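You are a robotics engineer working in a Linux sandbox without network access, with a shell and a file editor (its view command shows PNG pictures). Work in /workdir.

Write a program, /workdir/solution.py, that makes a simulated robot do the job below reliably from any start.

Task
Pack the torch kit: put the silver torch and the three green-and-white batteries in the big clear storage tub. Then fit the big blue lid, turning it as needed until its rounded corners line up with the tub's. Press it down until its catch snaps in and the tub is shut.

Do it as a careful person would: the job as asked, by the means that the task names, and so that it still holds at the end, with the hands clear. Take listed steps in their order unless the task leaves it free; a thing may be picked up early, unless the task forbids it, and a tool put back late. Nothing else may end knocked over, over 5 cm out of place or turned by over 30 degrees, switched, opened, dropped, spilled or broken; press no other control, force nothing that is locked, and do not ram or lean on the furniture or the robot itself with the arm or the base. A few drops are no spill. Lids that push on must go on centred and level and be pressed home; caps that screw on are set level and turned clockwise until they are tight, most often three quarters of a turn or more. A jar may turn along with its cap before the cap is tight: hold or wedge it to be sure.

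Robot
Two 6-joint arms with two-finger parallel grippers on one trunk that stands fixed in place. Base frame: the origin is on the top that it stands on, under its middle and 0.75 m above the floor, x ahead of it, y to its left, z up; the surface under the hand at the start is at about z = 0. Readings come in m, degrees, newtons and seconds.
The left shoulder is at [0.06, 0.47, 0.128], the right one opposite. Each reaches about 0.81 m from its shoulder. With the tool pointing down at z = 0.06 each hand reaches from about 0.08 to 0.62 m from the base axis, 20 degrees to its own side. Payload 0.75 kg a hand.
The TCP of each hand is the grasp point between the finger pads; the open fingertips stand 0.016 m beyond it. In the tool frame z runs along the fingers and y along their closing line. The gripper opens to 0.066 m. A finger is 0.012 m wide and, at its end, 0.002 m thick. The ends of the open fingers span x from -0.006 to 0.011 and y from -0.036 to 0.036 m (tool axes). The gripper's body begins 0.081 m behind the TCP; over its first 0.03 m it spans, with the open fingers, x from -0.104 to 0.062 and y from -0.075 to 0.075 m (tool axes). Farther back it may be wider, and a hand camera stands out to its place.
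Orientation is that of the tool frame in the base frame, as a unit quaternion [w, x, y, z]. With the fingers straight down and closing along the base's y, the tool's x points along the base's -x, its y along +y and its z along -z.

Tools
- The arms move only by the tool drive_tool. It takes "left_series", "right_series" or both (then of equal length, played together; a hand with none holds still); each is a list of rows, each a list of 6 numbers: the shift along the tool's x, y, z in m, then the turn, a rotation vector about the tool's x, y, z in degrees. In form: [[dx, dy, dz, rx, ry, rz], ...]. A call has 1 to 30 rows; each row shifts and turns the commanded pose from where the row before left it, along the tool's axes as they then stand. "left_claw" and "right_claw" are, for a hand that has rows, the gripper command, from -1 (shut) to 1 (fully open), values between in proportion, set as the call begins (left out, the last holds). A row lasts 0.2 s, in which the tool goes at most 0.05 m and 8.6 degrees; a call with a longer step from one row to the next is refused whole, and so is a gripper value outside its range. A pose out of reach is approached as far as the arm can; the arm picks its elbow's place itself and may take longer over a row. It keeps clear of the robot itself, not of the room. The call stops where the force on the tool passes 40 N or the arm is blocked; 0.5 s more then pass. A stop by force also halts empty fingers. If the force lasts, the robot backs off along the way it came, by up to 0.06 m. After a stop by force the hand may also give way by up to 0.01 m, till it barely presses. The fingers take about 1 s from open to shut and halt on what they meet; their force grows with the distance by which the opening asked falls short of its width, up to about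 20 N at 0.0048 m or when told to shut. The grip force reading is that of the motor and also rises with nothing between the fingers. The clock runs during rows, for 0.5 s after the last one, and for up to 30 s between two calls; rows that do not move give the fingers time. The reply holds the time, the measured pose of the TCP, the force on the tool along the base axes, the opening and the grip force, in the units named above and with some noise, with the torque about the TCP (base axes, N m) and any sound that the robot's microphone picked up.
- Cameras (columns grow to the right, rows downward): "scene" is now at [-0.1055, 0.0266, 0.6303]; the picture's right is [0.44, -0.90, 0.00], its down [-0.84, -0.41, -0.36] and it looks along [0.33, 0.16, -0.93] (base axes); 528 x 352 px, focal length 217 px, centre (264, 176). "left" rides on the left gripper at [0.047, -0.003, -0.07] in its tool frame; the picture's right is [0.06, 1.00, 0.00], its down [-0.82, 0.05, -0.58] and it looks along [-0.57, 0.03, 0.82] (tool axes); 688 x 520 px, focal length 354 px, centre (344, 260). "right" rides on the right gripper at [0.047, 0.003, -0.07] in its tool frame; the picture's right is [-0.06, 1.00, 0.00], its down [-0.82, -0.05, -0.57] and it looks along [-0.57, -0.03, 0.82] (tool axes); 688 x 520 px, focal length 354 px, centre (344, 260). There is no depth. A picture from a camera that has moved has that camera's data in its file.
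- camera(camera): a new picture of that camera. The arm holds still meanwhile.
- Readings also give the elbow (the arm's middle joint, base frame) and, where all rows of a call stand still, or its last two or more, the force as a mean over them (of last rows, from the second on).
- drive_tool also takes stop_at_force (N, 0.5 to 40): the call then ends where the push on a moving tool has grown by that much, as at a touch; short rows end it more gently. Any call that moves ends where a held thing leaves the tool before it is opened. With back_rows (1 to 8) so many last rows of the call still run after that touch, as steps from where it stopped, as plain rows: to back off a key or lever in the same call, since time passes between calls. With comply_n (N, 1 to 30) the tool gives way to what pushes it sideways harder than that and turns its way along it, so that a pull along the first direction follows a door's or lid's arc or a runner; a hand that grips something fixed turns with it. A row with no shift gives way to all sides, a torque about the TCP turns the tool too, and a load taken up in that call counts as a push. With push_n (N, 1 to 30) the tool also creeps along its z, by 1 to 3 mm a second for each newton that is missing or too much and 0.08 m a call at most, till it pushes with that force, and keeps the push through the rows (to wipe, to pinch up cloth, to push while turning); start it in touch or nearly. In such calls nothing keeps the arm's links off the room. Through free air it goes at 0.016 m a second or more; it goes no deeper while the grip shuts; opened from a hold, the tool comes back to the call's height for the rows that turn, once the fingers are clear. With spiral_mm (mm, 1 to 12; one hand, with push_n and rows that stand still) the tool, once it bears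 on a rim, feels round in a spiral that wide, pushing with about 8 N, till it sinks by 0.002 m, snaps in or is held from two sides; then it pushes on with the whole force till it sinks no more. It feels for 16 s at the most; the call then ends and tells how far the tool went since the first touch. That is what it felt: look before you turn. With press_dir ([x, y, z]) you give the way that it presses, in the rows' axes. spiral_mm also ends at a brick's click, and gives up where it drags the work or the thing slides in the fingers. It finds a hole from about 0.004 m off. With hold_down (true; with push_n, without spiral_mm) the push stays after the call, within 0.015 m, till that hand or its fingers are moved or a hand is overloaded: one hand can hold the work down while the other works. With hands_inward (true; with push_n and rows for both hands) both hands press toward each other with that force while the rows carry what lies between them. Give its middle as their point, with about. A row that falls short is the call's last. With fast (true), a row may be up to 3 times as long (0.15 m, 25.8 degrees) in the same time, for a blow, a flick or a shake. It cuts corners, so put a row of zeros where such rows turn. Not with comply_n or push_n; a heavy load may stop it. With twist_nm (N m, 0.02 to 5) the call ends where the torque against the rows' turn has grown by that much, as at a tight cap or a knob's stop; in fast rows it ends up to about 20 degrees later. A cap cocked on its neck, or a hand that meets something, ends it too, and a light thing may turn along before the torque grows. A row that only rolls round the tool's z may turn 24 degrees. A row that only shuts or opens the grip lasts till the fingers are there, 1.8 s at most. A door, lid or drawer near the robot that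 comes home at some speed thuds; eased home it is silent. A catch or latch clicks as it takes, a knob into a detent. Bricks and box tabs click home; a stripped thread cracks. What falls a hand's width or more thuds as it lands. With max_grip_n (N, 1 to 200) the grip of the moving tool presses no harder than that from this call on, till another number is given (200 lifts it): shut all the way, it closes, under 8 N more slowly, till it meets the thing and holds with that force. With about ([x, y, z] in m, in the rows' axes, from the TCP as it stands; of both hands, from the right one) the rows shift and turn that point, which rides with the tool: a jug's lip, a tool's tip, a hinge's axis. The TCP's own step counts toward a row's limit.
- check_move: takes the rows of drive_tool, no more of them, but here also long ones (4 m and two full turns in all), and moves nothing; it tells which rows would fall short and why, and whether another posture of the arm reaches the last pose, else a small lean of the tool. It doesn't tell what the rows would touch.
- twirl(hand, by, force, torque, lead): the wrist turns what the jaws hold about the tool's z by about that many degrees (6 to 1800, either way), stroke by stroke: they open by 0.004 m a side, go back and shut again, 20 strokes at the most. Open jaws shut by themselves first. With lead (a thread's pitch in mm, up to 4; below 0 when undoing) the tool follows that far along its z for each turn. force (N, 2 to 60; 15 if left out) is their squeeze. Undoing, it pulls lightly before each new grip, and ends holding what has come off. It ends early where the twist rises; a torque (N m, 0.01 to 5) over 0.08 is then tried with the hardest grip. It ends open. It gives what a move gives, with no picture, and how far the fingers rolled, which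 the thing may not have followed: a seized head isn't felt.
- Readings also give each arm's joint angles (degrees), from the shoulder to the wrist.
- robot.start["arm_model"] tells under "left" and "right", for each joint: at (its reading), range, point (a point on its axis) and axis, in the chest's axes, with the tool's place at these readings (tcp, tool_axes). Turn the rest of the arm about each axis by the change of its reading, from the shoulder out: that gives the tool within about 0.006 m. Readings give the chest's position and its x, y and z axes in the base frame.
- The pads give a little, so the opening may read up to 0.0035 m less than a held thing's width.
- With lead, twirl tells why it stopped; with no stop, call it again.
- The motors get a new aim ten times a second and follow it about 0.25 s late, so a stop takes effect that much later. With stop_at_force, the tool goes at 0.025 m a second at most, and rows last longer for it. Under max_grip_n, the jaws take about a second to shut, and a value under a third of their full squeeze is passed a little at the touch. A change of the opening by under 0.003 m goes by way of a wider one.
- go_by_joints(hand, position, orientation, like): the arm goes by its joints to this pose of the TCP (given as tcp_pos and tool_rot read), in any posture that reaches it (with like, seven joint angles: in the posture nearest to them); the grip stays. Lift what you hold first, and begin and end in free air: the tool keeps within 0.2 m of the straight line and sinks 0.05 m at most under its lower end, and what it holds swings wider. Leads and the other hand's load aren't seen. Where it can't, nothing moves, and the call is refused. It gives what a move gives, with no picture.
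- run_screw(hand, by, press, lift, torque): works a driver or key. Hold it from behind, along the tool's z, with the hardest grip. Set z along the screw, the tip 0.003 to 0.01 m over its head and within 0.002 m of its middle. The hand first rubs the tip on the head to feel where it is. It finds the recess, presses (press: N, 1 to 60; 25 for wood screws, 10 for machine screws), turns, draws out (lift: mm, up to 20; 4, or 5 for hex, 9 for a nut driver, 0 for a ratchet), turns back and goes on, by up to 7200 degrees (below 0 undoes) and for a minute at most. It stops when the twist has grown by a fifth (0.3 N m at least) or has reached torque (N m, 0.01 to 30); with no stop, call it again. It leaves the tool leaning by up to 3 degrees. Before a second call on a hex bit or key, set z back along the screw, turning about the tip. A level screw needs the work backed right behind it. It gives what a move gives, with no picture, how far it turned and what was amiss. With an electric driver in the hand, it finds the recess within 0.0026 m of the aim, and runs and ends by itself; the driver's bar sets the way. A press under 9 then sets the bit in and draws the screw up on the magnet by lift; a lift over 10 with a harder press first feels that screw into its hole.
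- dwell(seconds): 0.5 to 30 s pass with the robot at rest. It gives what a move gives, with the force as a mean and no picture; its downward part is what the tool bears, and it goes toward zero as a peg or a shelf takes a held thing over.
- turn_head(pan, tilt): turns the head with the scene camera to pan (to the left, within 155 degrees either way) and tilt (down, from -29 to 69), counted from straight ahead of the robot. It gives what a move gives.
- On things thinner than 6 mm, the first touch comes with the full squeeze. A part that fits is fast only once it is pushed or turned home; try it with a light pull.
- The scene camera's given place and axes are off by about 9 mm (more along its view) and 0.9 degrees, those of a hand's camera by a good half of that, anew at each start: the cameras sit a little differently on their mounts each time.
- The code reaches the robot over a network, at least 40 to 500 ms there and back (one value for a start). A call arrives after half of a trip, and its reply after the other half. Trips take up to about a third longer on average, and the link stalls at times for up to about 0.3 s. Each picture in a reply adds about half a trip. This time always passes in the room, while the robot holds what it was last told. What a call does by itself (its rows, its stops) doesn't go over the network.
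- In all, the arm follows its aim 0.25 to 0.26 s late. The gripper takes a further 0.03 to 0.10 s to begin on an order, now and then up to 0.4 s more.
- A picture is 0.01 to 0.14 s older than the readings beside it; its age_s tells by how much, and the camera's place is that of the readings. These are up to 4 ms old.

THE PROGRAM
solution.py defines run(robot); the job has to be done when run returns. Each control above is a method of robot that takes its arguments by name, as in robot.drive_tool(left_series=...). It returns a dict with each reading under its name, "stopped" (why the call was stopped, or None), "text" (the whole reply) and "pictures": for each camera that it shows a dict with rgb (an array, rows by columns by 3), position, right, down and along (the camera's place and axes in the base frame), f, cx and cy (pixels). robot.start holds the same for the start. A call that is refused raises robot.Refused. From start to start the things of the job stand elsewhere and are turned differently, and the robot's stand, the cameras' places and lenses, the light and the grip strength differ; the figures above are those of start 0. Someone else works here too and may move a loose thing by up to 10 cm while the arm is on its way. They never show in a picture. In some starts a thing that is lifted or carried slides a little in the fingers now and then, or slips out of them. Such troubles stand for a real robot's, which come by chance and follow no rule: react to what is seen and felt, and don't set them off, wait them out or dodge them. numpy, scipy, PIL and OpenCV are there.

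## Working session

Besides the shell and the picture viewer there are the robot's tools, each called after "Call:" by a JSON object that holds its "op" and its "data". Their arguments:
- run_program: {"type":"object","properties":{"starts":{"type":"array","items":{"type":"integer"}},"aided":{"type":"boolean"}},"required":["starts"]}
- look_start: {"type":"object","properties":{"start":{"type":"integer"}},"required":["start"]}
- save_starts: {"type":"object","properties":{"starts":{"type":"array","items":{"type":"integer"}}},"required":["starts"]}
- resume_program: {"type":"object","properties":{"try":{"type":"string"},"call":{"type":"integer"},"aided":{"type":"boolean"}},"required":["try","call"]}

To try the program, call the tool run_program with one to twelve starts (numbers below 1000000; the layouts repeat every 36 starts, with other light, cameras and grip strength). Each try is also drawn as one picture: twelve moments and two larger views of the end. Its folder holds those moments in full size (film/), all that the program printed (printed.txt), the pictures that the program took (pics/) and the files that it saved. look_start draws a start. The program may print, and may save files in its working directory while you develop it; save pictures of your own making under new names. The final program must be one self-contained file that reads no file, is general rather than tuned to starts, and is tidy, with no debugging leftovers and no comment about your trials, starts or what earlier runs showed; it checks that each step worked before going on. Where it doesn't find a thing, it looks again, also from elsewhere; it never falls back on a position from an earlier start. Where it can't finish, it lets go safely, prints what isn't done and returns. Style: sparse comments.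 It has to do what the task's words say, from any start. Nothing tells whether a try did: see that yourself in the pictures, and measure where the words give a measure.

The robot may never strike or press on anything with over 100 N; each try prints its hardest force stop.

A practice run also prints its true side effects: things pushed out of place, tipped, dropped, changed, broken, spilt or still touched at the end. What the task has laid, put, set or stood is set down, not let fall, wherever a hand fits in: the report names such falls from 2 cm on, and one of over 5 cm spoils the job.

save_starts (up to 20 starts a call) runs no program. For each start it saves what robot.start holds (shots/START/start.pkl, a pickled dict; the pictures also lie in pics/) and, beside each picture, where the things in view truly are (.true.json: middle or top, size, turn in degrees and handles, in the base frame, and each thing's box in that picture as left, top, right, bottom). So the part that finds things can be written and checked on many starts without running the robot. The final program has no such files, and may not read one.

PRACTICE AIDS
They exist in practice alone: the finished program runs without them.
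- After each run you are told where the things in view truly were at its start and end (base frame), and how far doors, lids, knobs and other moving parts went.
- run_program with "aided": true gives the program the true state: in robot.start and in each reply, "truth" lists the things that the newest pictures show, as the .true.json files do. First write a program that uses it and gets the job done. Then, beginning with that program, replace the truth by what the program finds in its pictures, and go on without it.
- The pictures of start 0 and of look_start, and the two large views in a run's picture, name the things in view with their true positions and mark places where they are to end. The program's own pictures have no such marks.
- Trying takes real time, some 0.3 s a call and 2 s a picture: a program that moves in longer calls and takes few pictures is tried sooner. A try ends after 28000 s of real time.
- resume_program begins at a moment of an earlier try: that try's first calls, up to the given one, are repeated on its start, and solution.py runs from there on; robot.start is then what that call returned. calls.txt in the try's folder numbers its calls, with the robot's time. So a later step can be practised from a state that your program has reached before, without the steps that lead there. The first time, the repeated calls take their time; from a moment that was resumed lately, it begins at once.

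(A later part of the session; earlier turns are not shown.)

```bash
cd /workdir; cat src/a_geom.py src/b_vision.py
```

```text
"""Packs a torch and three batteries into a clear tub, then fits its lid and presses it shut."""
import re
from collections import Counter
from contextlib import contextmanager
from dataclasses import dataclass, replace
from functools import cache, lru_cache, partial
from itertools import product
from typing import Callable

import cv2
import numpy as np
from scipy import ndimage, optimize
from scipy.spatial import cKDTree
from scipy.spatial.distance import cdist
from scipy.spatial.transform import Rotation

rad = np.radians
UP = np.array([0.0, 0.0, 1.0])
DOWN = np.diag([-1.0, 1.0, -1.0])

# Tub and lid are rounded squares; their rings are given as (half width, height).
SQUARENESS = 3.1
TUB_RINGS = ((0.1206, 0.1085), (0.1206, 0.095), (0.0947, 0.0037), (0.0639, 0.0031))
LID_RINGS = ((0.1285, 0.0), (0.1285, 0.005), (0.125, 0.014))
TUB_TOP, TUB_FLOOR = 0.1085, 0.004
LID_SEAT, LID_TOP, LID_PANEL, LID_RIM = 0.100, 0.014, 0.004, 0.120


# ---------------------------------------------------------------- geometry

def turn(axis, angle):
    """Rotation matrices about x, y or z for any array of angles."""
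    angle = np.asarray(angle, float)
    k = "xyz".index(axis)
    i, j = (k + 1) % 3, (k + 2) % 3
    m = np.zeros(angle.shape + (3, 3))
    m[..., k, k] = 1
    m[..., i, i] = m[..., j, j] = np.cos(angle)
    m[..., j, i] = np.sin(angle)
    m[..., i, j] = -np.sin(angle)
    return m


def attitude(yaw, roll=0.0, pitch=0.0):
    """Tool pointing down, turned by yaw, leaned across its jaws by roll and along them by pitch."""
    return turn("z", yaw) @ DOWN @ turn("x", roll) @ turn("y", pitch)


def rotvec(m):
    return Rotation.from_matrix(m).as_rotvec()


def matrix(v):
    return Rotation.from_rotvec(v).as_matrix()


def wrap(angle, period=2 * np.pi):
    return (angle + period / 2) % period - period / 2


def norm(v):
    return np.linalg.norm(v, axis=-1)


def heading(angle):
    return np.stack([np.cos(angle), np.sin(angle), np.zeros_like(angle, float)], -1)


def grid(*values):
    return [g.ravel() for g in np.meshgrid(*values, indexing="ij")]


def to_segment(points, a, b):
    ab = b - a
    t = np.clip(((points - a) * ab).sum(-1) / ((ab * ab).sum(-1) + 1e-12), 0, 1)
    return norm(points - a - t[..., None] * ab)


def ramp(value, low, high):
    return np.clip((value - low) / (high - low), 0, 1)


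def girth(x, y):
    """Half width of the rounded square that passes through a point."""
    return (np.abs(x) ** SQUARENESS + np.abs(y) ** SQUARENESS) ** (1 / SQUARENESS)


def ring(half, z, count=120):
    out = heading((np.arange(count) + 0.5) * 2 * np.pi / count)
    return out * (half / girth(out[:, 0], out[:, 1]))[:, None] + z * UP


def yaw_of(r):
    return np.arctan2(r[..., 1, 0], r[..., 0, 0])


def line(p0, r0, p1, r1, shares):
    """Poses along the straight way between two poses."""
    shares = np.asarray(shares, float)[:, None]
    return p0 + shares * (p1 - p0), r0 @ matrix(shares * rotvec(r0.T @ r1))


class Linkage:
    """Kinematics of one arm. Angles: azimuth, upper arm, elbow, forearm roll, wrist bend, tool roll."""

    def __init__(self, model, chest):
        used = [0, 1, 3, 4, 5, 6]
        points = np.array(model["point"])[used] + chest
        tcp = np.array(model["tcp"]) + chest
        self.shoulder = points[1]
        self.upper = norm(points[2] - points[1])
        self.fore = norm(points[4] - points[2])
        self.hand = norm(tcp - points[4])
        q = self.inverse(tcp, np.array(model["tool_axes"]).T)
        sign = np.sign((self.axes(q) * np.array(model["axis"])[used]).sum(-1))
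        travel = rad(np.array(model["range"])[used] - np.array(model["at"])[used, None])
        ends = q[:, None] + sign[:, None] * travel
        self.low, self.high = ends.min(1) + rad(3), ends.max(1) - rad(3)
        self.low[2], self.low[4] = rad(30), rad(15)

    def joints(self, q):
        plane = turn("z", q[..., 0])
        elbow = self.shoulder + self.upper * (plane @ turn("y", q[..., 1]))[..., 2]
        forearm = plane @ turn("y", q[..., 1] + q[..., 2])
        return elbow, elbow + self.fore * forearm[..., 2], forearm

    def forward(self, q):
        _, wrist, forearm = self.joints(q)
        r = forearm @ turn("z", q[..., 3]) @ turn("y", q[..., 4]) @ turn("z", q[..., 5])
        return wrist + self.hand * r[..., 2], r

    def axes(self, q):
        forearm = self.joints(q)[2]
        bend = forearm @ turn("z", q[3])
        return np.array([UP, forearm[:, 1], forearm[:, 1], forearm[:, 2], bend[:, 1], self.forward(q)[1][:, 2]])

    def inverse(self, p, r):
        w = p - self.hand * r[..., 2] - self.shoulder
        azimuth = np.arctan2(w[..., 1], w[..., 0])
        cos = ((w * w).sum(-1) - self.upper ** 2 - self.fore ** 2) / (2 * self.upper * self.fore)
        elbow = np.arccos(np.clip(cos, -1, 1))
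        upper = np.arctan2(norm(w[..., :2]), w[..., 2]) - np.arctan2(
            self.fore * np.sin(elbow), self.upper + self.fore * np.cos(elbow))
        m = np.swapaxes(turn("z", azimuth) @ turn("y", upper + elbow), -1, -2) @ r
        return np.stack([azimuth, upper, elbow, np.arctan2(m[..., 1, 2], m[..., 0, 2]),
                         np.arccos(np.clip(m[..., 2, 2], -1, 1)), np.arctan2(m[..., 2, 1], -m[..., 2, 0])], -1)

    def links(self, q):
        """Points along the outer half of the upper arm and along the forearm."""
        elbow, wrist, _ = (part[:, None] for part in self.joints(q))
        shares = np.arange(0, 1, 0.2)[:, None]
        return np.concatenate([elbow + (self.shoulder - elbow) * shares[1:3], elbow + (wrist - elbow) * shares], 1)

    def stretch(self, q):
        """How far the wrist stands ahead of the first axis."""
        return self.upper * np.sin(q[..., 1]) + self.fore * np.sin(q[..., 1] + q[..., 2])

    def spare(self, q):
        """The angle left to the nearest limit."""
        return np.minimum(np.minimum(q - self.low, self.high - q).min(-1), (self.stretch(q) - 0.07) / self.fore)


# ---------------------------------------------------------------- vision

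class Eye:
    """A camera and its errors: six joint offsets of the arm that bears it, then the mount's shift and turn."""

    def __init__(self, name, start, linkage=None):
        self.name, self.linkage = name, linkage
        self.error = np.zeros(12)
        self.spread = np.repeat([rad(2.0), 0.012, rad(1.0)], [6, 3, 3])
        if linkage:
            self.spread = np.repeat([rad(0.7), rad(2.0), 0.004, 0.008, rad(0.5)], [3, 3, 2, 1, 3])
            p, r = tool_pose(start, name)
            position, axes = camera_pose(start["pictures"][name])
            self.mount = r.T @ (position - p), r.T @ axes

    def true_pose(self, position, axes, error):
        if self.linkage:
            r = axes @ self.mount[1].T
            p = position - r @ self.mount[0]
            p, r = self.linkage.forward(self.linkage.inverse(p, r) + error[:6])
            position, axes = p + r @ self.mount[0], r @ self.mount[1]
        return position + axes @ error[6:9], axes @ matrix(error[9:])


def tool_pose(reply, hand):
    w, x, y, z = reply[hand + "_tool_rot"]
    return np.array(reply[hand + "_tcp_pos"]), Rotation.from_quat([x, y, z, w]).as_matrix()


def camera_pose(data):
    return np.array(data["position"]), matrix(rotvec(np.array([data["right"], data["down"], data["along"]]).T))


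def feature(method):
    """A map of how well each pixel fits a material. Only those of the latest pictures are kept."""
    return property(lru_cache(2)(method))


class Picture:
    def __init__(self, eye, data):
        self.eye, self.read = eye, camera_pose(data)
        self.f, self.centre = data["f"], np.array([data["cx"], data["cy"]]) - 0.5
        rgb = cv2.GaussianBlur(np.asarray(data["rgb"], np.float32), (0, 0), 0.7)
        wood = (rgb[..., 2] < 0.5 * rgb[..., 1]) & (rgb[..., 0] > rgb[..., 1])
        if wood.mean() > 0.05:
            red, green, _ = np.median(rgb[wood], axis=0)
            rgb = rgb * np.clip([95 / red, 68 / green, 68 / green], 0.6, 1.6).astype(np.float32)
        self.rgb = rgb + 1
        self.r, self.g, self.b = np.moveaxis(self.rgb, -1, 0)
        self.place()

    def place(self):
        self.position, self.axes = self.eye.true_pose(*self.read, self.eye.error)

    def project(self, points):
        local = (points - self.position) @ self.axes
        return self.f * local[..., :2] / np.maximum(local[..., 2:], 1e-3) + self.centre

    def sample(self, image, pixels):
        pixels = np.clip(pixels, -9, 9999).astype(np.float32)
        return cv2.remap(image, pixels[..., 0], pixels[..., 1], cv2.INTER_LINEAR)

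    def flatten(self, name, xs, ys, z):
        """A feature map seen from above, on the plane at height z; indexed by x, then y."""
        x, y = np.meshgrid(xs, ys, indexing="ij")
        return self.sample(getattr(self, name), self.project(np.stack([x, y, np.full_like(x, z)], -1)))

    @feature
    def wood(self):
        return ramp(self.b / self.g, 0.7, 0.5) * ramp(self.r / self.g, 1.1, 1.25) * (1 - self.orange)

    @feature
    def orange(self):
        return ramp(self.r / (self.g + 3), 1.52, 1.66) * ramp(self.r, 35, 50)

    @feature
    def green(self):
        return ramp((self.g - np.maximum(self.r, self.b)) / (self.g + 15), 0.02, 0.18)

    @feature
    def white(self):
        return ramp(np.minimum(self.r, self.b), 45, 125)

    @feature
    def silver(self):
        return ramp(self.b / self.r, 0.5, 1.1) * ramp(self.r, 35, 60)

    @feature
    def blue(self):
        return ramp((self.b - self.r) / (self.r + self.g + self.b + 20), 0.2, 0.36) * ramp(self.b / self.g, 1.1, 1.35)

    @feature
    def ridge(self):
        return ramp(self.brighter(2 * round(self.f / 90) + 1), 3, 25)

    @feature
    def gleam(self):
        return ramp(self.brighter(int(self.f / 6)), 5, 50)

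    def brighter(self, size):
        return cv2.morphologyEx(self.b.copy(), cv2.MORPH_TOPHAT, np.ones((size, size), np.uint8))


def contrast(distance, band, surround=1.0, side=True):
    """Weights that favour the inside of an outline (distance below 0) and disfavour a band around it."""
    inside = ramp(distance, 0.001, -0.001)
    around = (1 - inside) * ramp(distance, band + 0.001, band - 0.001) * side
    return inside / inside.sum() - surround * around / around.sum()


def tub_pattern(u, v):
    rim, _, floor, inner = (np.abs(girth(u, v) - half) for half, _ in TUB_RINGS)
    return [("ridge", 0.102, contrast(rim - 0.005, 0.012, 0.5)),
            ("ridge", 0.0035, contrast(np.minimum(floor, inner) - 0.004, 0.01, 0.5))]


def lid_pattern(u, v):
    return [("blue", 0.007, contrast(girth(u, v) - LID_RINGS[0][0], 0.025))]


def torch_radius(u):
    return np.interp(u, [0.022, 0.047], [0.0147, 0.022])


def torch_pattern(u, v, name="silver"):
    distance = np.maximum(np.abs(v) - torch_radius(u), np.abs(u) - 0.084)
    return [(name, 0.019, contrast(distance, 0.012, side=side)) for side in (v > 0, v < 0)]


def battery_pattern(u, v):
    def part(middle, half):
        return contrast(np.maximum(np.abs(v) - 0.0072, np.abs(u - middle) - half), 0.005, 0.7)
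    return [("green", 0.007, part(0.0135, 0.011)), ("white", 0.007, part(-0.0115, 0.014))]


def rim_points(picture, p, r, reach):
    """Points of the tub's rings, and where the picture shows the bright line of each."""
    model = np.array([ring(*size) for size in TUB_RINGS]) @ r.T + p
    pixels = picture.project(model)
    normals = outward(pixels)
    lines = picture.project(np.array([ring(*size, 500) for size in TUB_RINGS]) @ r.T + p)
    apart = np.array([cKDTree(np.delete(lines, k, 0).reshape(-1, 2)).query(pixels[k])[0] for k in range(4)])
    model, pixels, normals = (a[apart > picture.f / 65] for a in (model, pixels, normals))
    steps, colours = profiles(picture, pixels, normals, reach)
    light = colours[..., 2]
    middle, before, after = light[:, 12:-12], light[:, :-24], light[:, 24:]
    strength = 2 * middle - light[:, 2:-22] - light[:, 22:-2] - 6 * (steps / reach) ** 2
    seen = (middle - np.maximum(before, after) > 3) & (colours[:, 12:-12, 0] > 0.55 * middle)
    return strongest(model, pixels, normals, steps, strength, seen & (np.minimum(before, after) > 5))


def outline_points(picture, p, r, reach):
    """Points of the lid's silhouette, and where the blue ends in the picture."""
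    model = np.array([ring(*size) for size in LID_RINGS]) @ r.T + p
    pixels = picture.project(model)
    normals = outward(pixels)[1]
    outer = (pixels * normals).sum(-1).argmax(0), np.arange(len(normals))
    steps, colours = profiles(picture, pixels[outer], normals, reach)
    blue = (colours[..., 2] - colours[..., 0]) / (colours.sum(-1) + 20)
    edge = (colours[..., 2] - 2.6 * colours[..., 0]) / (colours[..., 2] + 2.6 * colours[..., 0] + 250)
    seen = (blue[:, :-24] > 0.28) & (blue[:, :-24] - blue[:, 24:] > 0.17) & (colours[:, 24:].sum(-1) > 75)
    return strongest(model[outer], pixels[outer], normals, steps, (edge[:, 9:-15] - edge[:, 15:-9]) * seen, seen)


def outward(pixels):
    along = np.roll(pixels, -1, -2) - np.roll(pixels, 1, -2)
    normals = along[..., ::-1] * [1, -1] / (norm(along)[..., None] + 1e-9)
    return normals * np.sign((normals * (pixels - pixels.mean(-2, keepdims=True))).sum())


def profiles(picture, pixels, normals, reach):
    steps = np.arange(-reach - 3, reach + 3.01, 0.25)
    across = pixels[:, None] + steps[:, None] * normals[:, None]
    along = normals[:, None, ::-1] * [1, -1]
    if not len(pixels):
        return steps[12:-12], np.zeros((0, len(steps), 3))
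    colours = np.mean([picture.sample(picture.rgb, across + k * along) for k in (-1.5, 0, 1.5)], 0) - 1
    return steps[12:-12], ndimage.gaussian_filter1d(colours, 1.5, axis=1)


def strongest(model, pixels, normals, steps, strength, seen):
    best = strength.argmax(1)
    keep = seen[np.arange(len(best)), best] & (best > 0) & (best < len(steps) - 1)
    return model[keep], (pixels + steps[best, None] * normals)[keep], normals[keep]


@dataclass(frozen=True)
class Kind:
    name: str
    pattern: Callable
    half_length: float
    period: float
    step: float
    least_score: float
    edges: Callable = None
    half_width: float = 0.0
    height: float = 0.0
    mark: float = 0.0


TUB = Kind("tub", tub_pattern, 0.14, np.pi / 2, 0.004, 0.2, rim_points)
LID = Kind("lid", lid_pattern, 0.15, np.pi / 2, 0.005, 0.5, outline_points)
TORCH = Kind("torch", torch_pattern, 0.084, 2 * np.pi, 0.002, 0.5, half_width=0.0147, height=0.018)
BATTERY = Kind("battery", battery_pattern, 0.025, 2 * np.pi, 0.001, 0.3, half_width=0.007, height=0.007, mark=0.0135)
SEEN_IN_TUB = {TORCH: replace(TORCH, pattern=partial(torch_pattern, name="gleam"), least_score=0.28),
               BATTERY: replace(BATTERY, least_score=0.4)}


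@dataclass(eq=False)
class Thing:
    kind: Kind
    p: np.ndarray
    r: np.ndarray
    score: float = 0.0
    information: np.ndarray = None


def relative(thing, p, r):
    return replace(thing, p=r.T @ (thing.p - p), r=r.T @ thing.r)


def absolute(thing, p, r):
    return replace(thing, p=p + r @ thing.p, r=r @ thing.r)


def lying(thing):
    return Thing(thing.kind, np.array([*thing.p[:2], thing.kind.height]), turn("z", yaw_of(thing.r)), thing.score)


def search(picture, kind, low, high, coarse=1, lift=0.0, strict=1.0):
    """All places between two corners where a kind of thing seems to lie, the likeliest first."""
    step = kind.step * coarse
    pad = int((1.15 * kind.half_length + 0.012) / step)
    xs, ys = (np.arange(a - pad * step, b + pad * step, step) for a, b in zip(low[:2], high[:2]))
    u, v = np.mgrid[-pad:pad + 1, -pad:pad + 1] * step
    maps = [picture.flatten(name, xs, ys, z + lift) for name, z, _ in kind.pattern(u, v)]
    yaws = np.arange(0, kind.period - 1e-6, rad(6 * coarse))
    scores = np.ones((len(yaws), len(xs), len(ys)), np.float32)
    for score, c, s in zip(scores, np.cos(yaws), np.sin(yaws)):
        for flat, (_, _, weights) in zip(maps, kind.pattern(c * u + s * v, c * v - s * u)):
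            score *= np.maximum(cv2.filter2D(flat, -1, weights.astype(np.float32)), 0) ** (1 / len(maps))
    scores = scores[:, pad:-pad, pad:-pad]
    best = scores.max(0)
    peaks = np.argwhere((best == ndimage.maximum_filter(best, 9)) & (best > strict * kind.least_score))
    found = []
    for i, j in sorted(peaks, key=lambda at: -best[tuple(at)])[:12]:
        k = scores[:, i, j].argmax()
        a, b, c = scores[np.arange(k - 1, k + 2) % len(yaws), i, j]
        yaw = yaws[k] + yaws[1] * (a - c) / (2 * (a - 2 * b + c) - 1e-9)
        found.append(Thing(kind, np.array([xs[i + pad], ys[j + pad], kind.height + lift]), turn("z", yaw), float(b)))
    return distinct(found)


def distinct(things):
    """Drops the weaker of two finds whose middles or marks coincide."""
    kept = []
    for thing in sorted(things, key=lambda thing: -thing.score):
        if all(norm(thing.p - other.p + u * (thing.r - other.r)[:, 0]) > 0.45 * thing.kind.half_length
               for other in kept for u in (0, thing.kind.mark)):
            kept.append(thing)
    return kept


def agreement(picture, thing):
    """How well the part of a thing that is in view matches where it is believed to lie."""
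    u, v = np.mgrid[-0.1:0.1:0.001, -0.04:0.04:0.001]
    scores = []
    for name, z, weights in thing.kind.pattern(u, v):
        pixels = picture.project(np.stack([u, v, np.full_like(u, z - thing.kind.height)], -1) @ thing.r.T + thing.p)
        seen = ((pixels > 0) & (pixels < picture.rgb.shape[1::-1])).all(-1)
        values = picture.sample(getattr(picture, name), pixels)
        inside, around = (np.average(values, weights=seen * np.maximum(w, 0) + 1e-12) for w in (weights, -weights))
        scores.append(inside - around)
    return min(scores)


def fit(thing, pictures, shift, tilt, reaches=(8, 5, 3, 2, 2), upright=False):
    """Refines the pose of the tub or lid on its edges; the score is the number of edge points that agree."""
    spread = np.repeat([shift, tilt], 3) * ([1, 1, 1e-3, 1e-3, 1e-3, 1] if upright else 1)
    p, r = thing.p, thing.r
    for reach in reaches:
        matches = [thing.kind.edges(picture, p, r, reach) for picture in pictures]
        models = [(points - p) @ r for points, _, _ in matches]
        for _ in range(3):
            misses, slopes = [], []
            for picture, model, (_, pixels, normals) in zip(pictures, models, matches):
                arms = model @ r.T
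                seen = picture.project(p + arms)
                depth = (p + arms - picture.position) @ picture.axes[:, 2]
                lean = (normals * (seen - picture.centre)).sum(-1) / picture.f
                slope = np.column_stack([normals, -lean]) @ picture.axes.T * (picture.f / depth)[:, None]
                misses.append((normals * (seen - pixels)).sum(-1))
                slopes.append(np.hstack([slope, np.cross(arms, slope)]))
            miss, slope = np.concatenate(misses), np.vstack(slopes)
            weight = 1 / (1 + (miss / (0.25 * reach)) ** 2) / (0.3 * reach) ** 2
            information = slope.T @ (weight[:, None] * slope)
            strayed = np.concatenate([p - thing.p, rotvec(r @ thing.r.T)])
            change = -np.linalg.solve(information + np.diag(spread ** -2.0),
                                      slope.T @ (weight * miss) + strayed / spread ** 2)
            p, r = p + change[:3], matrix(change[3:]) @ r
    return Thing(thing.kind, p, r, float((np.abs(miss) < 0.7).sum()), information)


def sight_tub(picture, guess, rng):
    """The tub's pose as one picture shows it, errors of the camera included. Its rings are easily mixed up."""
    starts = [guess] + search(picture, TUB, guess.p - 0.12, guess.p + 0.12, strict=0.4)[:2]
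    best = max((fit(start, [picture], 0.02, rad(5), (10, 7, 5, 3, 2)) for start in starts), key=lambda t: t.score)
    for k in range(18):
        start, lean = best if k % 2 else starts[:2][-1], matrix(rng.normal(0, rad(3.5), 3))
        start = Thing(TUB, start.p + 0.05 * (UP - lean @ UP) + rng.normal(0, 0.005, 3), lean @ start.r)
        best = max(best, fit(start, [picture], 0.02, rad(5), (7, 5, 3, 2)), key=lambda t: t.score)
    return fit(best, [picture], 0.02, rad(5), (3, 2, 2))


@dataclass
class Sighting:
    picture: Picture
    seen: Thing
    landmark: Thing

    @property
    def sound(self):
        return self.seen.kind is not TUB or self.seen.score > 0.42 * self.picture.f


def calibrate(sightings):
    """Finds the errors of cameras and arms, and the places of the landmarks, that make all sightings agree."""
    eyes = list(dict.fromkeys(each.picture.eye for each in sightings))
    marks = list(dict.fromkeys(each.landmark for each in sightings))
    spread, count = np.concatenate([eye.spread for eye in eyes] + [np.ones(3 * len(marks))]), 12 * len(eyes)
    first = np.concatenate([eye.error for eye in eyes] + [[*mark.p[:2], yaw_of(mark.r)] for mark in marks]) / spread
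    noise = np.diag(np.repeat([0.0012, rad(0.3)], 3) ** 2)
    local = [relative(each.seen, each.picture.position, each.picture.axes) for each in sightings]
    whiten = [np.linalg.inv(np.linalg.cholesky(4 * np.linalg.inv(each.seen.information + np.eye(6)) + noise))
              for each in sightings]

    @cache
    def seen_with(index, error):
        picture = sightings[index].picture
        return absolute(local[index], *picture.eye.true_pose(*picture.read, np.array(error)))

    def unpack(scaled):
        x = scaled * spread
        return dict(zip(eyes, x[:count].reshape(-1, 12))), dict(zip(marks, x[count:].reshape(-1, 3)))

    def misses(scaled):
        errors, places = unpack(scaled)
        out = [scaled[:count], (scaled - first)[count:]]
        for index, (each, weights) in enumerate(zip(sightings, whiten)):
            seen, (x, y, yaw) = seen_with(index, tuple(errors[each.picture.eye])), places[each.landmark]
            miss = weights @ [*seen.p - [x, y, seen.kind.height], -seen.r[1, 2], seen.r[0, 2],
                              wrap(yaw_of(seen.r) - yaw, seen.kind.period)]
            out.append(each.sound * miss / (1 + miss @ miss / 9) ** 0.3)
        return np.concatenate(out)

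    errors, places = unpack(optimize.least_squares(misses, first, x_scale="jac", ftol=1e-5).x)
    for eye, error in errors.items():
        eye.error = error
    for mark, (x, y, yaw) in places.items():
        mark.p, mark.r = np.array([x, y, mark.kind.height]), turn("z", yaw)
    for each, seen in zip(sightings, local):
        each.picture.place()
        each.seen = absolute(seen, each.picture.position, each.picture.axes)


def sight(guess, pictures, upright=True):
    """The tub or lid near where it was, or wherever it has been moved to from there."""
    kind, starts = guess.kind, [guess]
    for picture in pictures:
        starts += search(picture, kind, guess.p - 0.13, guess.p + 0.13, lift=guess.p[2])[:1]
    fits = [fit(start, pictures, 0.01, rad(3), (12, 8, 5, 3, 2, 2), upright) for start in starts]
    return max(fits, key=lambda thing: thing.score)


def tumbled(guesses, pictures, rng):
    """The lid near one of some guesses, however it is tilted."""
    def refined(start):
        return fit(start, pictures, 0.04, rad(20), (16, 12, 8, 5, 3, 2, 2))

    best = max(map(refined, guesses), key=lambda lid: lid.score)
    for k in range(40):
        start = best if k % 2 else guesses[k // 2 % len(guesses)]
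        start = Thing(LID, start.p + rng.normal(0, 0.008, 3), matrix(rng.normal(0, rad(16), 3)) @ start.r)
        best = max(best, refined(start), key=lambda lid: lid.score)
    return best


def spot(picture, kind, centre, reach, lift=0.0):
    """Torches or batteries near a point."""
    found = []
    for rough in search(picture, kind, centre - reach, centre + reach, 2, lift, 0.8):
        found += search(picture, kind, rough.p - 8 * kind.step, rough.p + 8 * kind.step, 1, lift)[:1]
    return distinct([on_axis(thing, picture) if kind.mark else thing for thing in found])


def on_axis(battery, picture):
    """The colours of a battery are seen on its upper side, which stands above its axis."""
    along, across, down = (battery.p - picture.position) @ battery.r
    slant = np.clip([along / np.hypot(across, down), across / -down, 0], -1.5, 1.5)
    return replace(battery, p=battery.p - battery.r @ (slant * [0.0066, 0.0029, 0]))


def wall_in(pictures):
    """The wall stands a little behind the far edge of the wood."""
    xs, ys = np.arange(0.7, 0.2, -0.002), np.arange(-0.55, 0.55, 0.01)
    wood = ndimage.binary_opening(np.max([p.flatten("wood", xs, ys, 0) for p in pictures], 0) > 0.5, np.ones((5, 2)))
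    return np.percentile(xs[wood.argmax(0)][wood.any(0)], 70) + 0.027 if wood.any() else None


def clutter_in(picture, wall):
    """Spheres around things that are partly orange. A long streak on the table's plane is something tall."""
    xs, ys = np.arange(-0.1, 0.7, 0.003), np.arange(-0.9, 0.9, 0.003)
    cells = np.stack(np.meshgrid(xs, ys, indexing="ij"), -1)
    orange, white = (picture.flatten(name, xs, ys, 0.01) > 0.5 for name in ("orange", "white"))
    labels, count = ndimage.label(ndimage.binary_opening(orange))
    clutter = []
    for blob in (labels == label for label in range(1, count + 1)):
        away = norm(cells[blob] - picture.position[:2])
        foot = cells[blob][away < away.min() + 0.05].mean(0)
        if blob.sum() < 25 or foot[0] > wall or abs(foot[1]) > 0.68:
            continue
        if blob.sum() > 300:
            clutter.append(np.array([[*foot, z, 0.045 + 0.02 * (z > 0.15)] for z in (0.03, 0.08, 0.13, 0.18)]))
        else:
            joined = ndimage.binary_dilation(blob | white, iterations=2) & (norm(cells - foot) < 0.05)
            blob = ndimage.binary_propagation(blob, mask=joined) & (blob | white)
            clutter.append(np.array([[*cell, 0.004, 0.009] for cell in [foot, *cells[::3, ::3][blob[::3, ::3]]]]))
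    return clutter
```

```bash
cd /workdir; cat src/c_room.py src/d_arm.py
```

```text
# ---------------------------------------------------------------- free space

# Spheres (x, y, z, radius) in the tool frame: half of one finger when shut, the hand's body, the wrist.
FINGER = np.array([(0.004, 0.002, 0.013, 0.003), (0.006, 0.004, 0.004, 0.004), (0.008, 0.006, -0.008, 0.006),
                   (0.010, 0.008, -0.022, 0.008), (0.012, 0.010, -0.038, 0.011), (0.014, 0.013, -0.056, 0.014),
                   (0.009, 0.013, -0.074, 0.013)])
PALM = np.array([(x, y, -0.095, 0.018) for x in (-0.014, 0.01) for y in np.linspace(-0.063, 0.063, 5)]
                + [(x, y, z, r) for x, z, r in ((-0.068, -0.135, 0.021), (-0.097, -0.124, 0.025))
                   for y in (-0.008, 0.008)] + [(0.051, 0, -0.092, 0.014), (0.03, 0, -0.095, 0.012)])
WRIST = np.array([(-0.01, 0, -0.128, 0.036), (0, 0, -0.17, 0.036), (0, 0, -0.2, 0.042)])
POLE = np.array([(-0.17 * z, 0, z, 0.04) for z in np.arange(0.04, 0.7, 0.04)] + [(0, 0, 0, 0.06)])
# An arm's base, and the wider spheres that the robot keeps its hand out of.
BASE = np.array([(0.042, y, 0.055, 0.057) for y in (-0.028, 0.028)] + [(-0.09, 0, 0.03, 0.057)]
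                + [(-0.021, y, 0.058, 0.058) for y in (-0.041, 0.041)] + [(0, 0, 0.125, 0.057)])
KEEP_OUT = BASE[:-1] + [0, 0, 0, 0.009]
TIP, OPEN, EMPTY, LINK, UNSURVEYED = 0.016, 0.066, 0.007, 0.035, 0.64
# Comfortable gaps to the joint limits, the arm, its base, the table, the wall, the tub, the robot and loose things.
COMFORT = np.array([0.022, 0.022, 0.022, 0.022, 0.022, 0.016, 0.022, 0.014])
JOINT_SCALE, LEVEL_SCALE = np.array([0.35, 0.35, 0.3, 0.15, 0.18, 0.1]), np.array([1, 1, 1, 0.2])


def finger_spheres(opening):
    half = FINGER + [0, opening / 2, 0, 0]
    return np.vstack([half * [a, b, 1, 1] for a in (-1, 1) for b in (-1, 1)])


def thing_spheres(thing):
    kind = thing.kind
    if kind is LID:
        points, radii = np.vstack([ring(LID_RIM, 0.007, 48), ring(0.06, 0.007, 12)]), np.full(60, 0.008)
    else:
        u = np.linspace(-1, 1, 11 if kind is TORCH else 5) * (kind.half_length - 0.7 * kind.half_width)
        points, radii = np.outer(u, [1, 0, 0]), torch_radius(u) if kind is TORCH else np.full(5, kind.half_width)
    return np.column_stack([points @ thing.r.T + thing.p, radii])


def carried(spheres, p, r):
    """Centres of spheres that ride on each of many tool poses."""
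    return p[:, None] + np.swapaxes(r @ spheres[:, :3].T, 1, 2)


def slab(across, above):
    return np.hypot(np.maximum(across, 0), np.maximum(above, 0)) + np.minimum(np.maximum(across, above), 0)


def to_spheres(points, spheres):
    spheres = np.vstack([(0, 0, 9, 0), *spheres])
    return (cdist(points.reshape(-1, 3), spheres[:, :3]) - spheres[:, 3]).min(1).reshape(points.shape[:-1])


def to_tub(points, tub):
    local = (points - tub.p) @ tub.r
    half, z = girth(local[..., 0], local[..., 1]), local[..., 2]
    side = to_segment(np.stack([half, z], -1), np.array(TUB_RINGS[2]), np.array([0.115, 0.094]))
    return np.minimum(side - 0.001, slab(np.abs(half - 0.117) - 0.004, np.abs(z - 0.102) - 0.0065))


def to_lid(points, lid):
    local = (points - lid.p) @ lid.r
    return slab(girth(local[..., 0], local[..., 1]) - LID_RINGS[0][0], np.abs(local[..., 2] - 0.007) - 0.007)


class Room:
    """What stands where, and how far an arm would be from it."""

    def __init__(self):
        self.wall, self.level, self.tub, self.lid = np.inf, 0.0, None, None
        self.things, self.clutter, self.arms = [], [], []

    def put(self, thing):
        if thing.kind is LID:
            self.lid = thing
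        else:
            self.things.append(lying(thing))

    def forget(self, thing):
        self.things = [other for other in self.things if other is not thing]
        if thing is self.lid:
            self.lid = None

    @contextmanager
    def expecting(self, spheres):
        clutter, self.clutter = self.clutter, self.clutter + list(spheres)
        try:
            yield
        finally:
            self.clutter = clutter

    def distances(self, points, arm, ignore=()):
        """Distances from points to the wall, the tub, the robot and the loose things."""
        x, y, z = np.moveaxis(points, -1, 0)
        robot = to_spheres(points, [POLE] + [each.base for each in self.arms]
                           + [other.spheres() for other in self.arms if other is not arm])
        loose = to_spheres(points, self.clutter + [thing_spheres(t) for t in self.things if t not in ignore])
        loose = np.minimum(loose, slab(UNSURVEYED - np.abs(y) + np.maximum(z - 0.04, 0), z - 0.15))
        if self.lid and self.lid not in ignore:
            loose = np.minimum(loose, to_lid(points, self.lid))
        tub = to_tub(points, self.tub) if self.tub and self.tub not in ignore else np.ones_like(x)
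        return np.stack([self.wall - x, tub, robot, loose], -1)

    def gaps(self, arm, q, opening, load=None, ignore=(), on_table=False, droop=0.0):
        """The least gap to each kind of obstacle, for each of many postures. A load may droop in the fingers."""
        if len(q) > 150:
            return np.vstack([self.gaps(arm, part, opening, load, ignore, on_table, droop)
                              for part in np.array_split(q, len(q) // 100 + 1)])
        linkage = arm.linkage
        p, r = linkage.forward(q)
        low = np.vstack([finger_spheres(opening)] + ([thing_spheres(load)] if load else []))
        hand = np.vstack([low, PALM, WRIST])
        centres = np.concatenate([carried(hand, p, r), linkage.links(q)], 1)
        radii = np.pad(hand[:, 3], (0, centres.shape[1] - len(hand)), constant_values=LINK)
        elbow, wrist, _ = (part[:, None] for part in linkage.joints(q))
        body = slice(0, len(low) + len(PALM))
        own = np.minimum(to_segment(centres[:, body], linkage.shoulder, elbow),
                         to_segment(centres[:, body], elbow, wrist)) - radii[body] - LINK
        read, bare = q - arm.eye.error[:6], np.vstack([finger_spheres(opening), PALM])
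        base = to_spheres(carried(bare, *linkage.forward(read)) - linkage.shoulder * [1, 1, 0], [KEEP_OUT]) - bare[:, 3]
        if load and droop:
            hanging = thing_spheres(load)
            sunk = carried(hanging, p, r) - droop * (0.012 + 0.7 * norm(hanging[:, :3]))[:, None] * UP
            centres, radii = np.concatenate([centres, sunk], 1), np.append(radii, hanging[:, 3])
        table = (centres[..., 2] - radii - self.level)[:, len(low) if on_table else 0:]
        others = self.distances(centres, arm, ignore) - radii[:, None]
        return np.column_stack([0.02 + 0.4 * linkage.spare(read), own.min(1), base.min(1), table.min(1), others.min(1)])


def route(start, goal, gaps, scale, margin, rng):
    """Waypoints that keep a margin; near an end that lacks it, the margin need only grow with the distance."""
    ends = np.array([start, goal])
    least = gaps(ends) - 0.002

    def free(states):
        grown = least + 0.08 * cdist(states * scale, ends * scale)[..., None]
        return (gaps(states) > np.minimum(grown.min(1), margin)).all(-1)

    def joined(a, b):
        states = np.linspace(a, b, int(norm((b - a) * scale) / 0.01) + 3)
        return free(states[1::5]).all() and free(states).all()

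    if joined(start, goal):
        return [goal]
    for count in (250, 1000):
        spread = rng.uniform(0.01, 0.13, (count, 1)) * rng.normal(size=(count, len(scale))) / scale
        nodes = start + rng.uniform(-0.1, 1.1, (count, 1)).clip(0, 1) * (goal - start) + spread
        nodes = nodes[free(nodes)]
        out, back = (nodes[np.array([joined(end, node) for node in nodes], bool)] for end in ends)
        length = (norm((out - start) * scale)[:, None] + 1.3 * cdist(out * scale, back * scale)
                  + norm((back - goal) * scale))
        pairs = np.column_stack(np.unravel_index(np.argsort(length, None), length.shape))
        direct = [(i, j) for i, j in pairs if (out[i] == back[j]).all()][:1]
        for i, j in [*pairs[:count // 5], *direct, *rng.permutation(pairs)[:count // 5]]:
            if joined(out[i], back[j]):
                return [out[i], back[j], goal]
    return None


# ---------------------------------------------------------------- motion

# A joint stays behind its aim by its friction; the upper arm's friction and sag grow per metre of stretch.
PLAY, STRETCH_PLAY, STRETCH_SAG = rad([0.25, 0.2, 0.45, 0.2, 0.3, 0.3]), rad(2.2), rad(-4.0)
UPPER_ARM = np.eye(6)[1]
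REST = rad([0, -33, 100, 0, 108, 0])


class Trouble(Exception):
    """A step went wrong and may be tried again."""


@contextmanager
def attempt(otherwise):
    try:
        yield
    except Trouble as trouble:
        print(f"{otherwise}: {trouble}")


class Link:
    """Calls the robot, keeps its latest readings and counts the snaps that it hears."""

    def __init__(self, robot):
        self.robot, self.readings, self.snaps = robot, robot.start, 0

    def call(self, control, **arguments):
        try:
            reply = getattr(self.robot, control)(**arguments)
        except self.robot.Refused as refusal:
            raise Trouble(f"{control} was refused: {refusal}")
        self.snaps += bool(re.search(r"heard:.*(snap|click)", reply["text"]))
        if "time_s" in reply:
            self.readings = reply
        return reply

    def picture(self, eye):
        return Picture(eye, self.call("camera", camera=eye.name)["pictures"][eye.name])


@dataclass
class Station:
    """A pose to work in, the straight way down to it, and a stroke to be made from there."""
    arm: "Arm"
    p: np.ndarray
    r: np.ndarray
    lead: np.ndarray
    stroke: np.ndarray
    cost: float

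    @property
    def entry(self):
        return self.arm.linkage.inverse(self.p + self.lead, self.r)

    def above(self, height):
        return self.p + self.lead * height / self.lead[2], self.r


class Arm:
    """Works in true angles, which differ from the readings by the offsets that its camera has revealed."""

    def __init__(self, name, link, room, rng):
        start = link.readings
        self.name, self.link, self.room, self.rng = name, link, room, rng
        self.linkage = Linkage(start["arm_model"][name], np.array(start["chest position"]))
        self.eye = Eye(name, start, self.linkage)
        self.base = BASE + [*self.linkage.shoulder[:2], 0, 0]
        self.aim = self.read
        self.load = None
        self.margin = 0.035

    @property
    def read(self):
        return self.linkage.inverse(*tool_pose(self.link.readings, self.name))

    @property
    def q(self):
        return self.read + self.eye.error[:6]

    @property
    def pose(self):
        return self.linkage.forward(self.q)

    @property
    def held(self):
        return absolute(self.load, *self.pose)

    @property
    def width(self):
        return self.link.readings[self.name + "_width"]

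    def radius(self, points):
        return norm((points - self.linkage.shoulder)[..., :2])

    def spheres(self, q=None):
        """The arm as an obstacle for the other one."""
        q = (self.q if q is None else q)[None]
        hand = np.vstack([finger_spheres(self.width)[::3], PALM, WRIST] + [thing_spheres(t) for t in [self.load] if t])
        links = self.linkage.links(q)[0]
        return np.vstack([np.column_stack([carried(hand, *self.linkage.forward(q))[0], hand[:, 3] + 0.015]),
                          np.column_stack([links, np.full(len(links), LINK + 0.015)])])

    def gaps(self, q, droop=0.0):
        return self.room.gaps(self, q, self.width, self.load, droop=droop)

    def look(self):
        return self.link.picture(self.eye)

    def rows(self, aims):
        p, r = self.linkage.forward(np.asarray(aims))
        back = np.swapaxes(r[:-1], 1, 2)
        return np.hstack([(back @ np.diff(p, axis=0)[..., None])[..., 0], np.degrees(rotvec(back @ r[1:]))]).tolist()

    def play(self, aims, opening=None, **options):
        if opening is not None:
            options[self.name + "_claw"] = float(2 * opening / OPEN - 1)
        stopped = self.link.call("drive_tool", **{self.name + "_series": self.rows(aims)}, **options)["stopped"]
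        self.aim = self.read if stopped else aims[-1]
        if stopped and "as much as was asked" not in stopped:
            raise Trouble(stopped)
        return bool(stopped)

    def drive(self, path, **options):
        """Follows postures, leading each joint by its play. Tells whether a touch ended the move."""
        for first in range(0, len(path), 30):
            part = np.vstack([self.read, path[first:first + 30] - self.eye.error[:6]])
            stretch = self.linkage.stretch(part)[:, None] * UPPER_ARM
            sag, plays = STRETCH_SAG * stretch, PLAY + STRETCH_PLAY * stretch
            slack = [np.clip(self.aim - self.read - sag[0], -plays[0], plays[0])]
            for step, play in zip(np.diff(part, axis=0), plays[1:]):
                slack.append(np.clip(slack[-1] + 8 * step, -play, play))
            if self.play(part + sag + slack, **options):
                return True
            if self.miss(*self.linkage.forward(part[-1] + self.eye.error[:6])) > 0.04:
                raise Trouble(f"the {self.name} arm fell short")
        return False

    def miss(self, p, r):
        here, axes = self.pose
        return norm(p - here) + 0.1 * norm(rotvec(r @ axes.T))

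    def grip(self, opening, rows=5):
        self.play([self.aim] * (rows + 1), opening)

    def settle(self, p, r, within=0.001):
        goal = self.linkage.inverse(p, r)
        for _ in range(4):
            if self.miss(p, r) < within:
                break
            self.drive(np.linspace(self.q, goal, 3)[1:])

    def slide(self, p, r, step=0.005, **options):
        """Moves the tool along a straight line."""
        here, axes = self.pose
        count = int(max(norm(p - here), 0.25 * norm(rotvec(r @ axes.T))) / step) + 1
        return self.drive(self.linkage.inverse(*line(here, axes, p, r, np.arange(1, count + 1) / count)), **options)

    def lower(self, p, r, step=0.005, force=20):
        """Slides down until something resists. Friction also trips the force stop, so a firmer step tests each stop."""
        def stopped(goal, step, force):
            return self.slide(goal, r, step, **{"stop_at_force": force} if self.q[2] > rad(42) else {})

        while stopped(p, step, force):
            here = self.pose[0]
            probe = (p - here) * min(1, np.interp(self.radius(p), [0.25, 0.5], [0.005, 0.009]) / norm(p - here))
            stopped(here + probe, 0.002, 26)
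            if probe[2] > -0.003 or self.pose[0][2] - here[2] > 0.4 * probe[2]:
                self.relax()
                break
        return self.pose[0][2] - p[2]

    def relax(self):
        if self.miss(*self.linkage.forward(self.aim + self.eye.error[:6])) > 0.001:
            self.play(np.linspace(self.aim, self.read, 3))

    def touch(self, p, r):
        """Comes to rest on a surface that is expected at a pose. Tells how much higher it lies."""
        short = self.lower(p - 0.003 * UP, r, 0.002, 13) - 0.003
        self.relax()
        return short

    def press(self, force):
        """Leans straight down until the force has grown by so much, then eases off."""
        start, (p, r) = self.aim, self.linkage.forward(self.aim)
        if not self.play(self.linkage.inverse(p - np.arange(0, 0.04, 0.002)[:, None] * UP, r), stop_at_force=force):
            self.play(np.linspace(self.aim, start, 6))

    def sweep(self, states, to_angles, step):
        """Goes through waypoints, easing into and out of each."""
        path = []
        for a, b in zip(states, states[1:]):
            p, r = self.linkage.forward(to_angles(np.linspace(a, b, 20)))
            turns = norm(rotvec(np.swapaxes(r[:-1], 1, 2) @ r[1:]))
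            count = int(1.5 * 19 * np.maximum(norm(np.diff(p, axis=0)), 0.28 * turns).max() / step) + 2
            shares = np.arange(1, count + 1)[:, None] / count
            if norm(b - a) > 1e-9:
                path.append(to_angles(a + (b - a) * shares ** 2 * (3 - 2 * shares)))
        if path:
            self.drive(np.vstack(path))

    def go(self, goal):
        for droop in (1.0, 0.5, 0.0) if self.load else (0.0,):
            way = route(self.q, goal, partial(self.gaps, droop=droop), JOINT_SCALE, self.margin, self.rng)
            if way:
                return self.sweep([self.q, *way], lambda q: q, 0.025 if self.load else 0.036)
        raise Trouble(f"no free way for the {self.name} arm")

    def level_angles(self, load, states):
        """Postures that hold a load level at states of x, y, z and yaw."""
        r = turn("z", states[..., 3]) @ load.r.T
        return self.linkage.inverse(states[..., :3] - r @ load.p, r)

    def level_route(self, load, start, goal, ignore=()):
        """Waypoints on which a load stays level between two of its poses."""
        def gaps(states):
            return self.room.gaps(self, self.level_angles(load, states), 0.02, load, ignore)

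        yaw = yaw_of(start.r)
        ends = np.array([[*start.p, yaw], [*goal.p, yaw + wrap(yaw_of(goal.r) - yaw)]])
        way = gaps(ends).min() > -0.003 and route(*ends, gaps, LEVEL_SCALE, self.margin, self.rng)
        return way and [ends[0], *way]

    def carry(self, goal):
        way = self.level_route(self.load, self.held, goal)
        if not way:
            raise Trouble(f"no free way for the {self.load.kind.name}")
        self.slide(*self.linkage.forward(self.level_angles(self.load, way[0])))
        self.sweep(way, lambda states: self.level_angles(self.load, states), 0.015)

    def holding(self, goal):
        """The tool pose that puts the load at a pose."""
        r = goal.r @ self.load.r.T
        return goal.p - r @ self.load.p, r

    def rise(self, height):
        """Goes straight up towards a height, as far as there is room."""
        p, r = self.pose
        path = self.linkage.inverse(p + np.arange(0, max(height - p[2], 0.001), 0.012)[:, None] * UP, r)
        gaps = self.gaps(path)
        free = np.cumprod((gaps > np.minimum(gaps[0] - 0.003, self.margin)).all(1)).astype(bool)
        self.drive(path[free][1:])

    def rest(self):
        if norm((self.q - REST) * JOINT_SCALE) > 0.02:
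            self.go(REST)

    def reaches(self, station, opening):
        """Asks the robot whether its own body leaves room for a station near its base."""
        if self.radius(station.p) > 0.19:
            return True
        if abs(self.width - opening) > 0.004:
            self.grip(opening)
        work = self.linkage.inverse(station.p - 0.003 * UP + np.linspace(0, station.stroke, 6), station.r)
        rows = self.rows(np.vstack([np.linspace(self.q, station.entry, 6), work]) - self.eye.error[:6])
        last_short = re.search(r"(\d+) \(row", self.link.call("check_move", **{self.name + "_series": rows})["text"])
        return not last_short or int(last_short[1]) < 6

    def stations(self, p, r, lead, cost, opening, load=None, ignore=(), keep=120, stroke=0.0):
        """Those of many poses that are free along their leads and a stroke, the cheapest and roomiest first."""
        def crowding(gaps):
            return np.where(gaps.min(-1) > 0.002, (3 * ramp(gaps, COMFORT, 0.002) ** 2).sum(-1), np.inf)

        def gaps(q):
            return self.room.gaps(self, q, opening, load, ignore, on_table=True)

        lead, stroke = np.broadcast_to(lead, p.shape), np.broadcast_to(stroke, p.shape)
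        q, entry = self.linkage.inverse(p, r), self.linkage.inverse(p + lead, r)
        cost = cost + 2 * ramp(entry[:, 2], rad(60), rad(30))
        able = np.flatnonzero(np.minimum(self.linkage.spare(q), self.linkage.spare(entry)) > -0.04)
        able = able[np.argsort(cost[able])[:25 * keep]]
        if not len(able):
            return []
        rough = cost[able] + crowding(gaps(q[able]))
        found = []
        for i in able[np.argsort(rough)[:min(keep, np.isfinite(rough).sum())]]:
            shifts = np.vstack([np.linspace(0, way, 9) for way in (lead[i], stroke[i]) if way.any()])
            tight = crowding(gaps(self.linkage.inverse(p[i] + shifts, r[i])).min(0))
            travel = 0.5 * norm((entry[i] - self.q) * JOINT_SCALE)
            found.append(Station(self, p[i], r[i], lead[i], stroke[i], cost[i] + tight + travel))
        return sorted((station for station in found if np.isfinite(station.cost)), key=lambda s: s.cost)

    def viewpoints(self, target, distances, slants, ignore=()):
        """Free postures from which the camera sees a point above the fingertips, and how clear each view is."""
        azimuth, spin, slant, distance = self.rng.uniform(
            [-np.pi, -np.pi, rad(slants[0]), distances[0]], [np.pi, np.pi, rad(slants[1]), distances[1]], (2500, 4)).T
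        frame = turn("z", azimuth) @ turn("y", slant)
        r = frame @ turn("z", spin) @ DOWN @ turn("y", rad(16))
        away = distance[:, None] * frame[..., 2]
        q = self.linkage.inverse(target + away - r @ self.eye.mount[0], r)
        keep = np.flatnonzero(self.linkage.spare(q) > 0.03)
        if len(keep):
            keep = keep[self.gaps(q[keep]).min(1) > self.margin]
        sight = target + np.linspace(0.15, 0.9, 8)[:, None] * away[keep, None]
        return q[keep], self.room.distances(sight, self, ignore)[..., 1:].min((1, 2), initial=1)

    def view(self, target, distances, slants, ignore=(), near=None):
        """Takes a picture of a point from a posture near the present or the given one."""
        q, clear = self.viewpoints(target, distances, slants, ignore)
        if not len(q):
            raise Trouble(f"no viewpoint for the {self.name} camera")
        travel = norm((q - (self.q if near is None else near)) * JOINT_SCALE)
        askew = self.linkage.forward(q)[1][:, 2, 1] ** 2
        self.go(q[np.argmin(travel + askew + 0.3 * ramp(clear, 0.04, 0))])
        return self.look()
```

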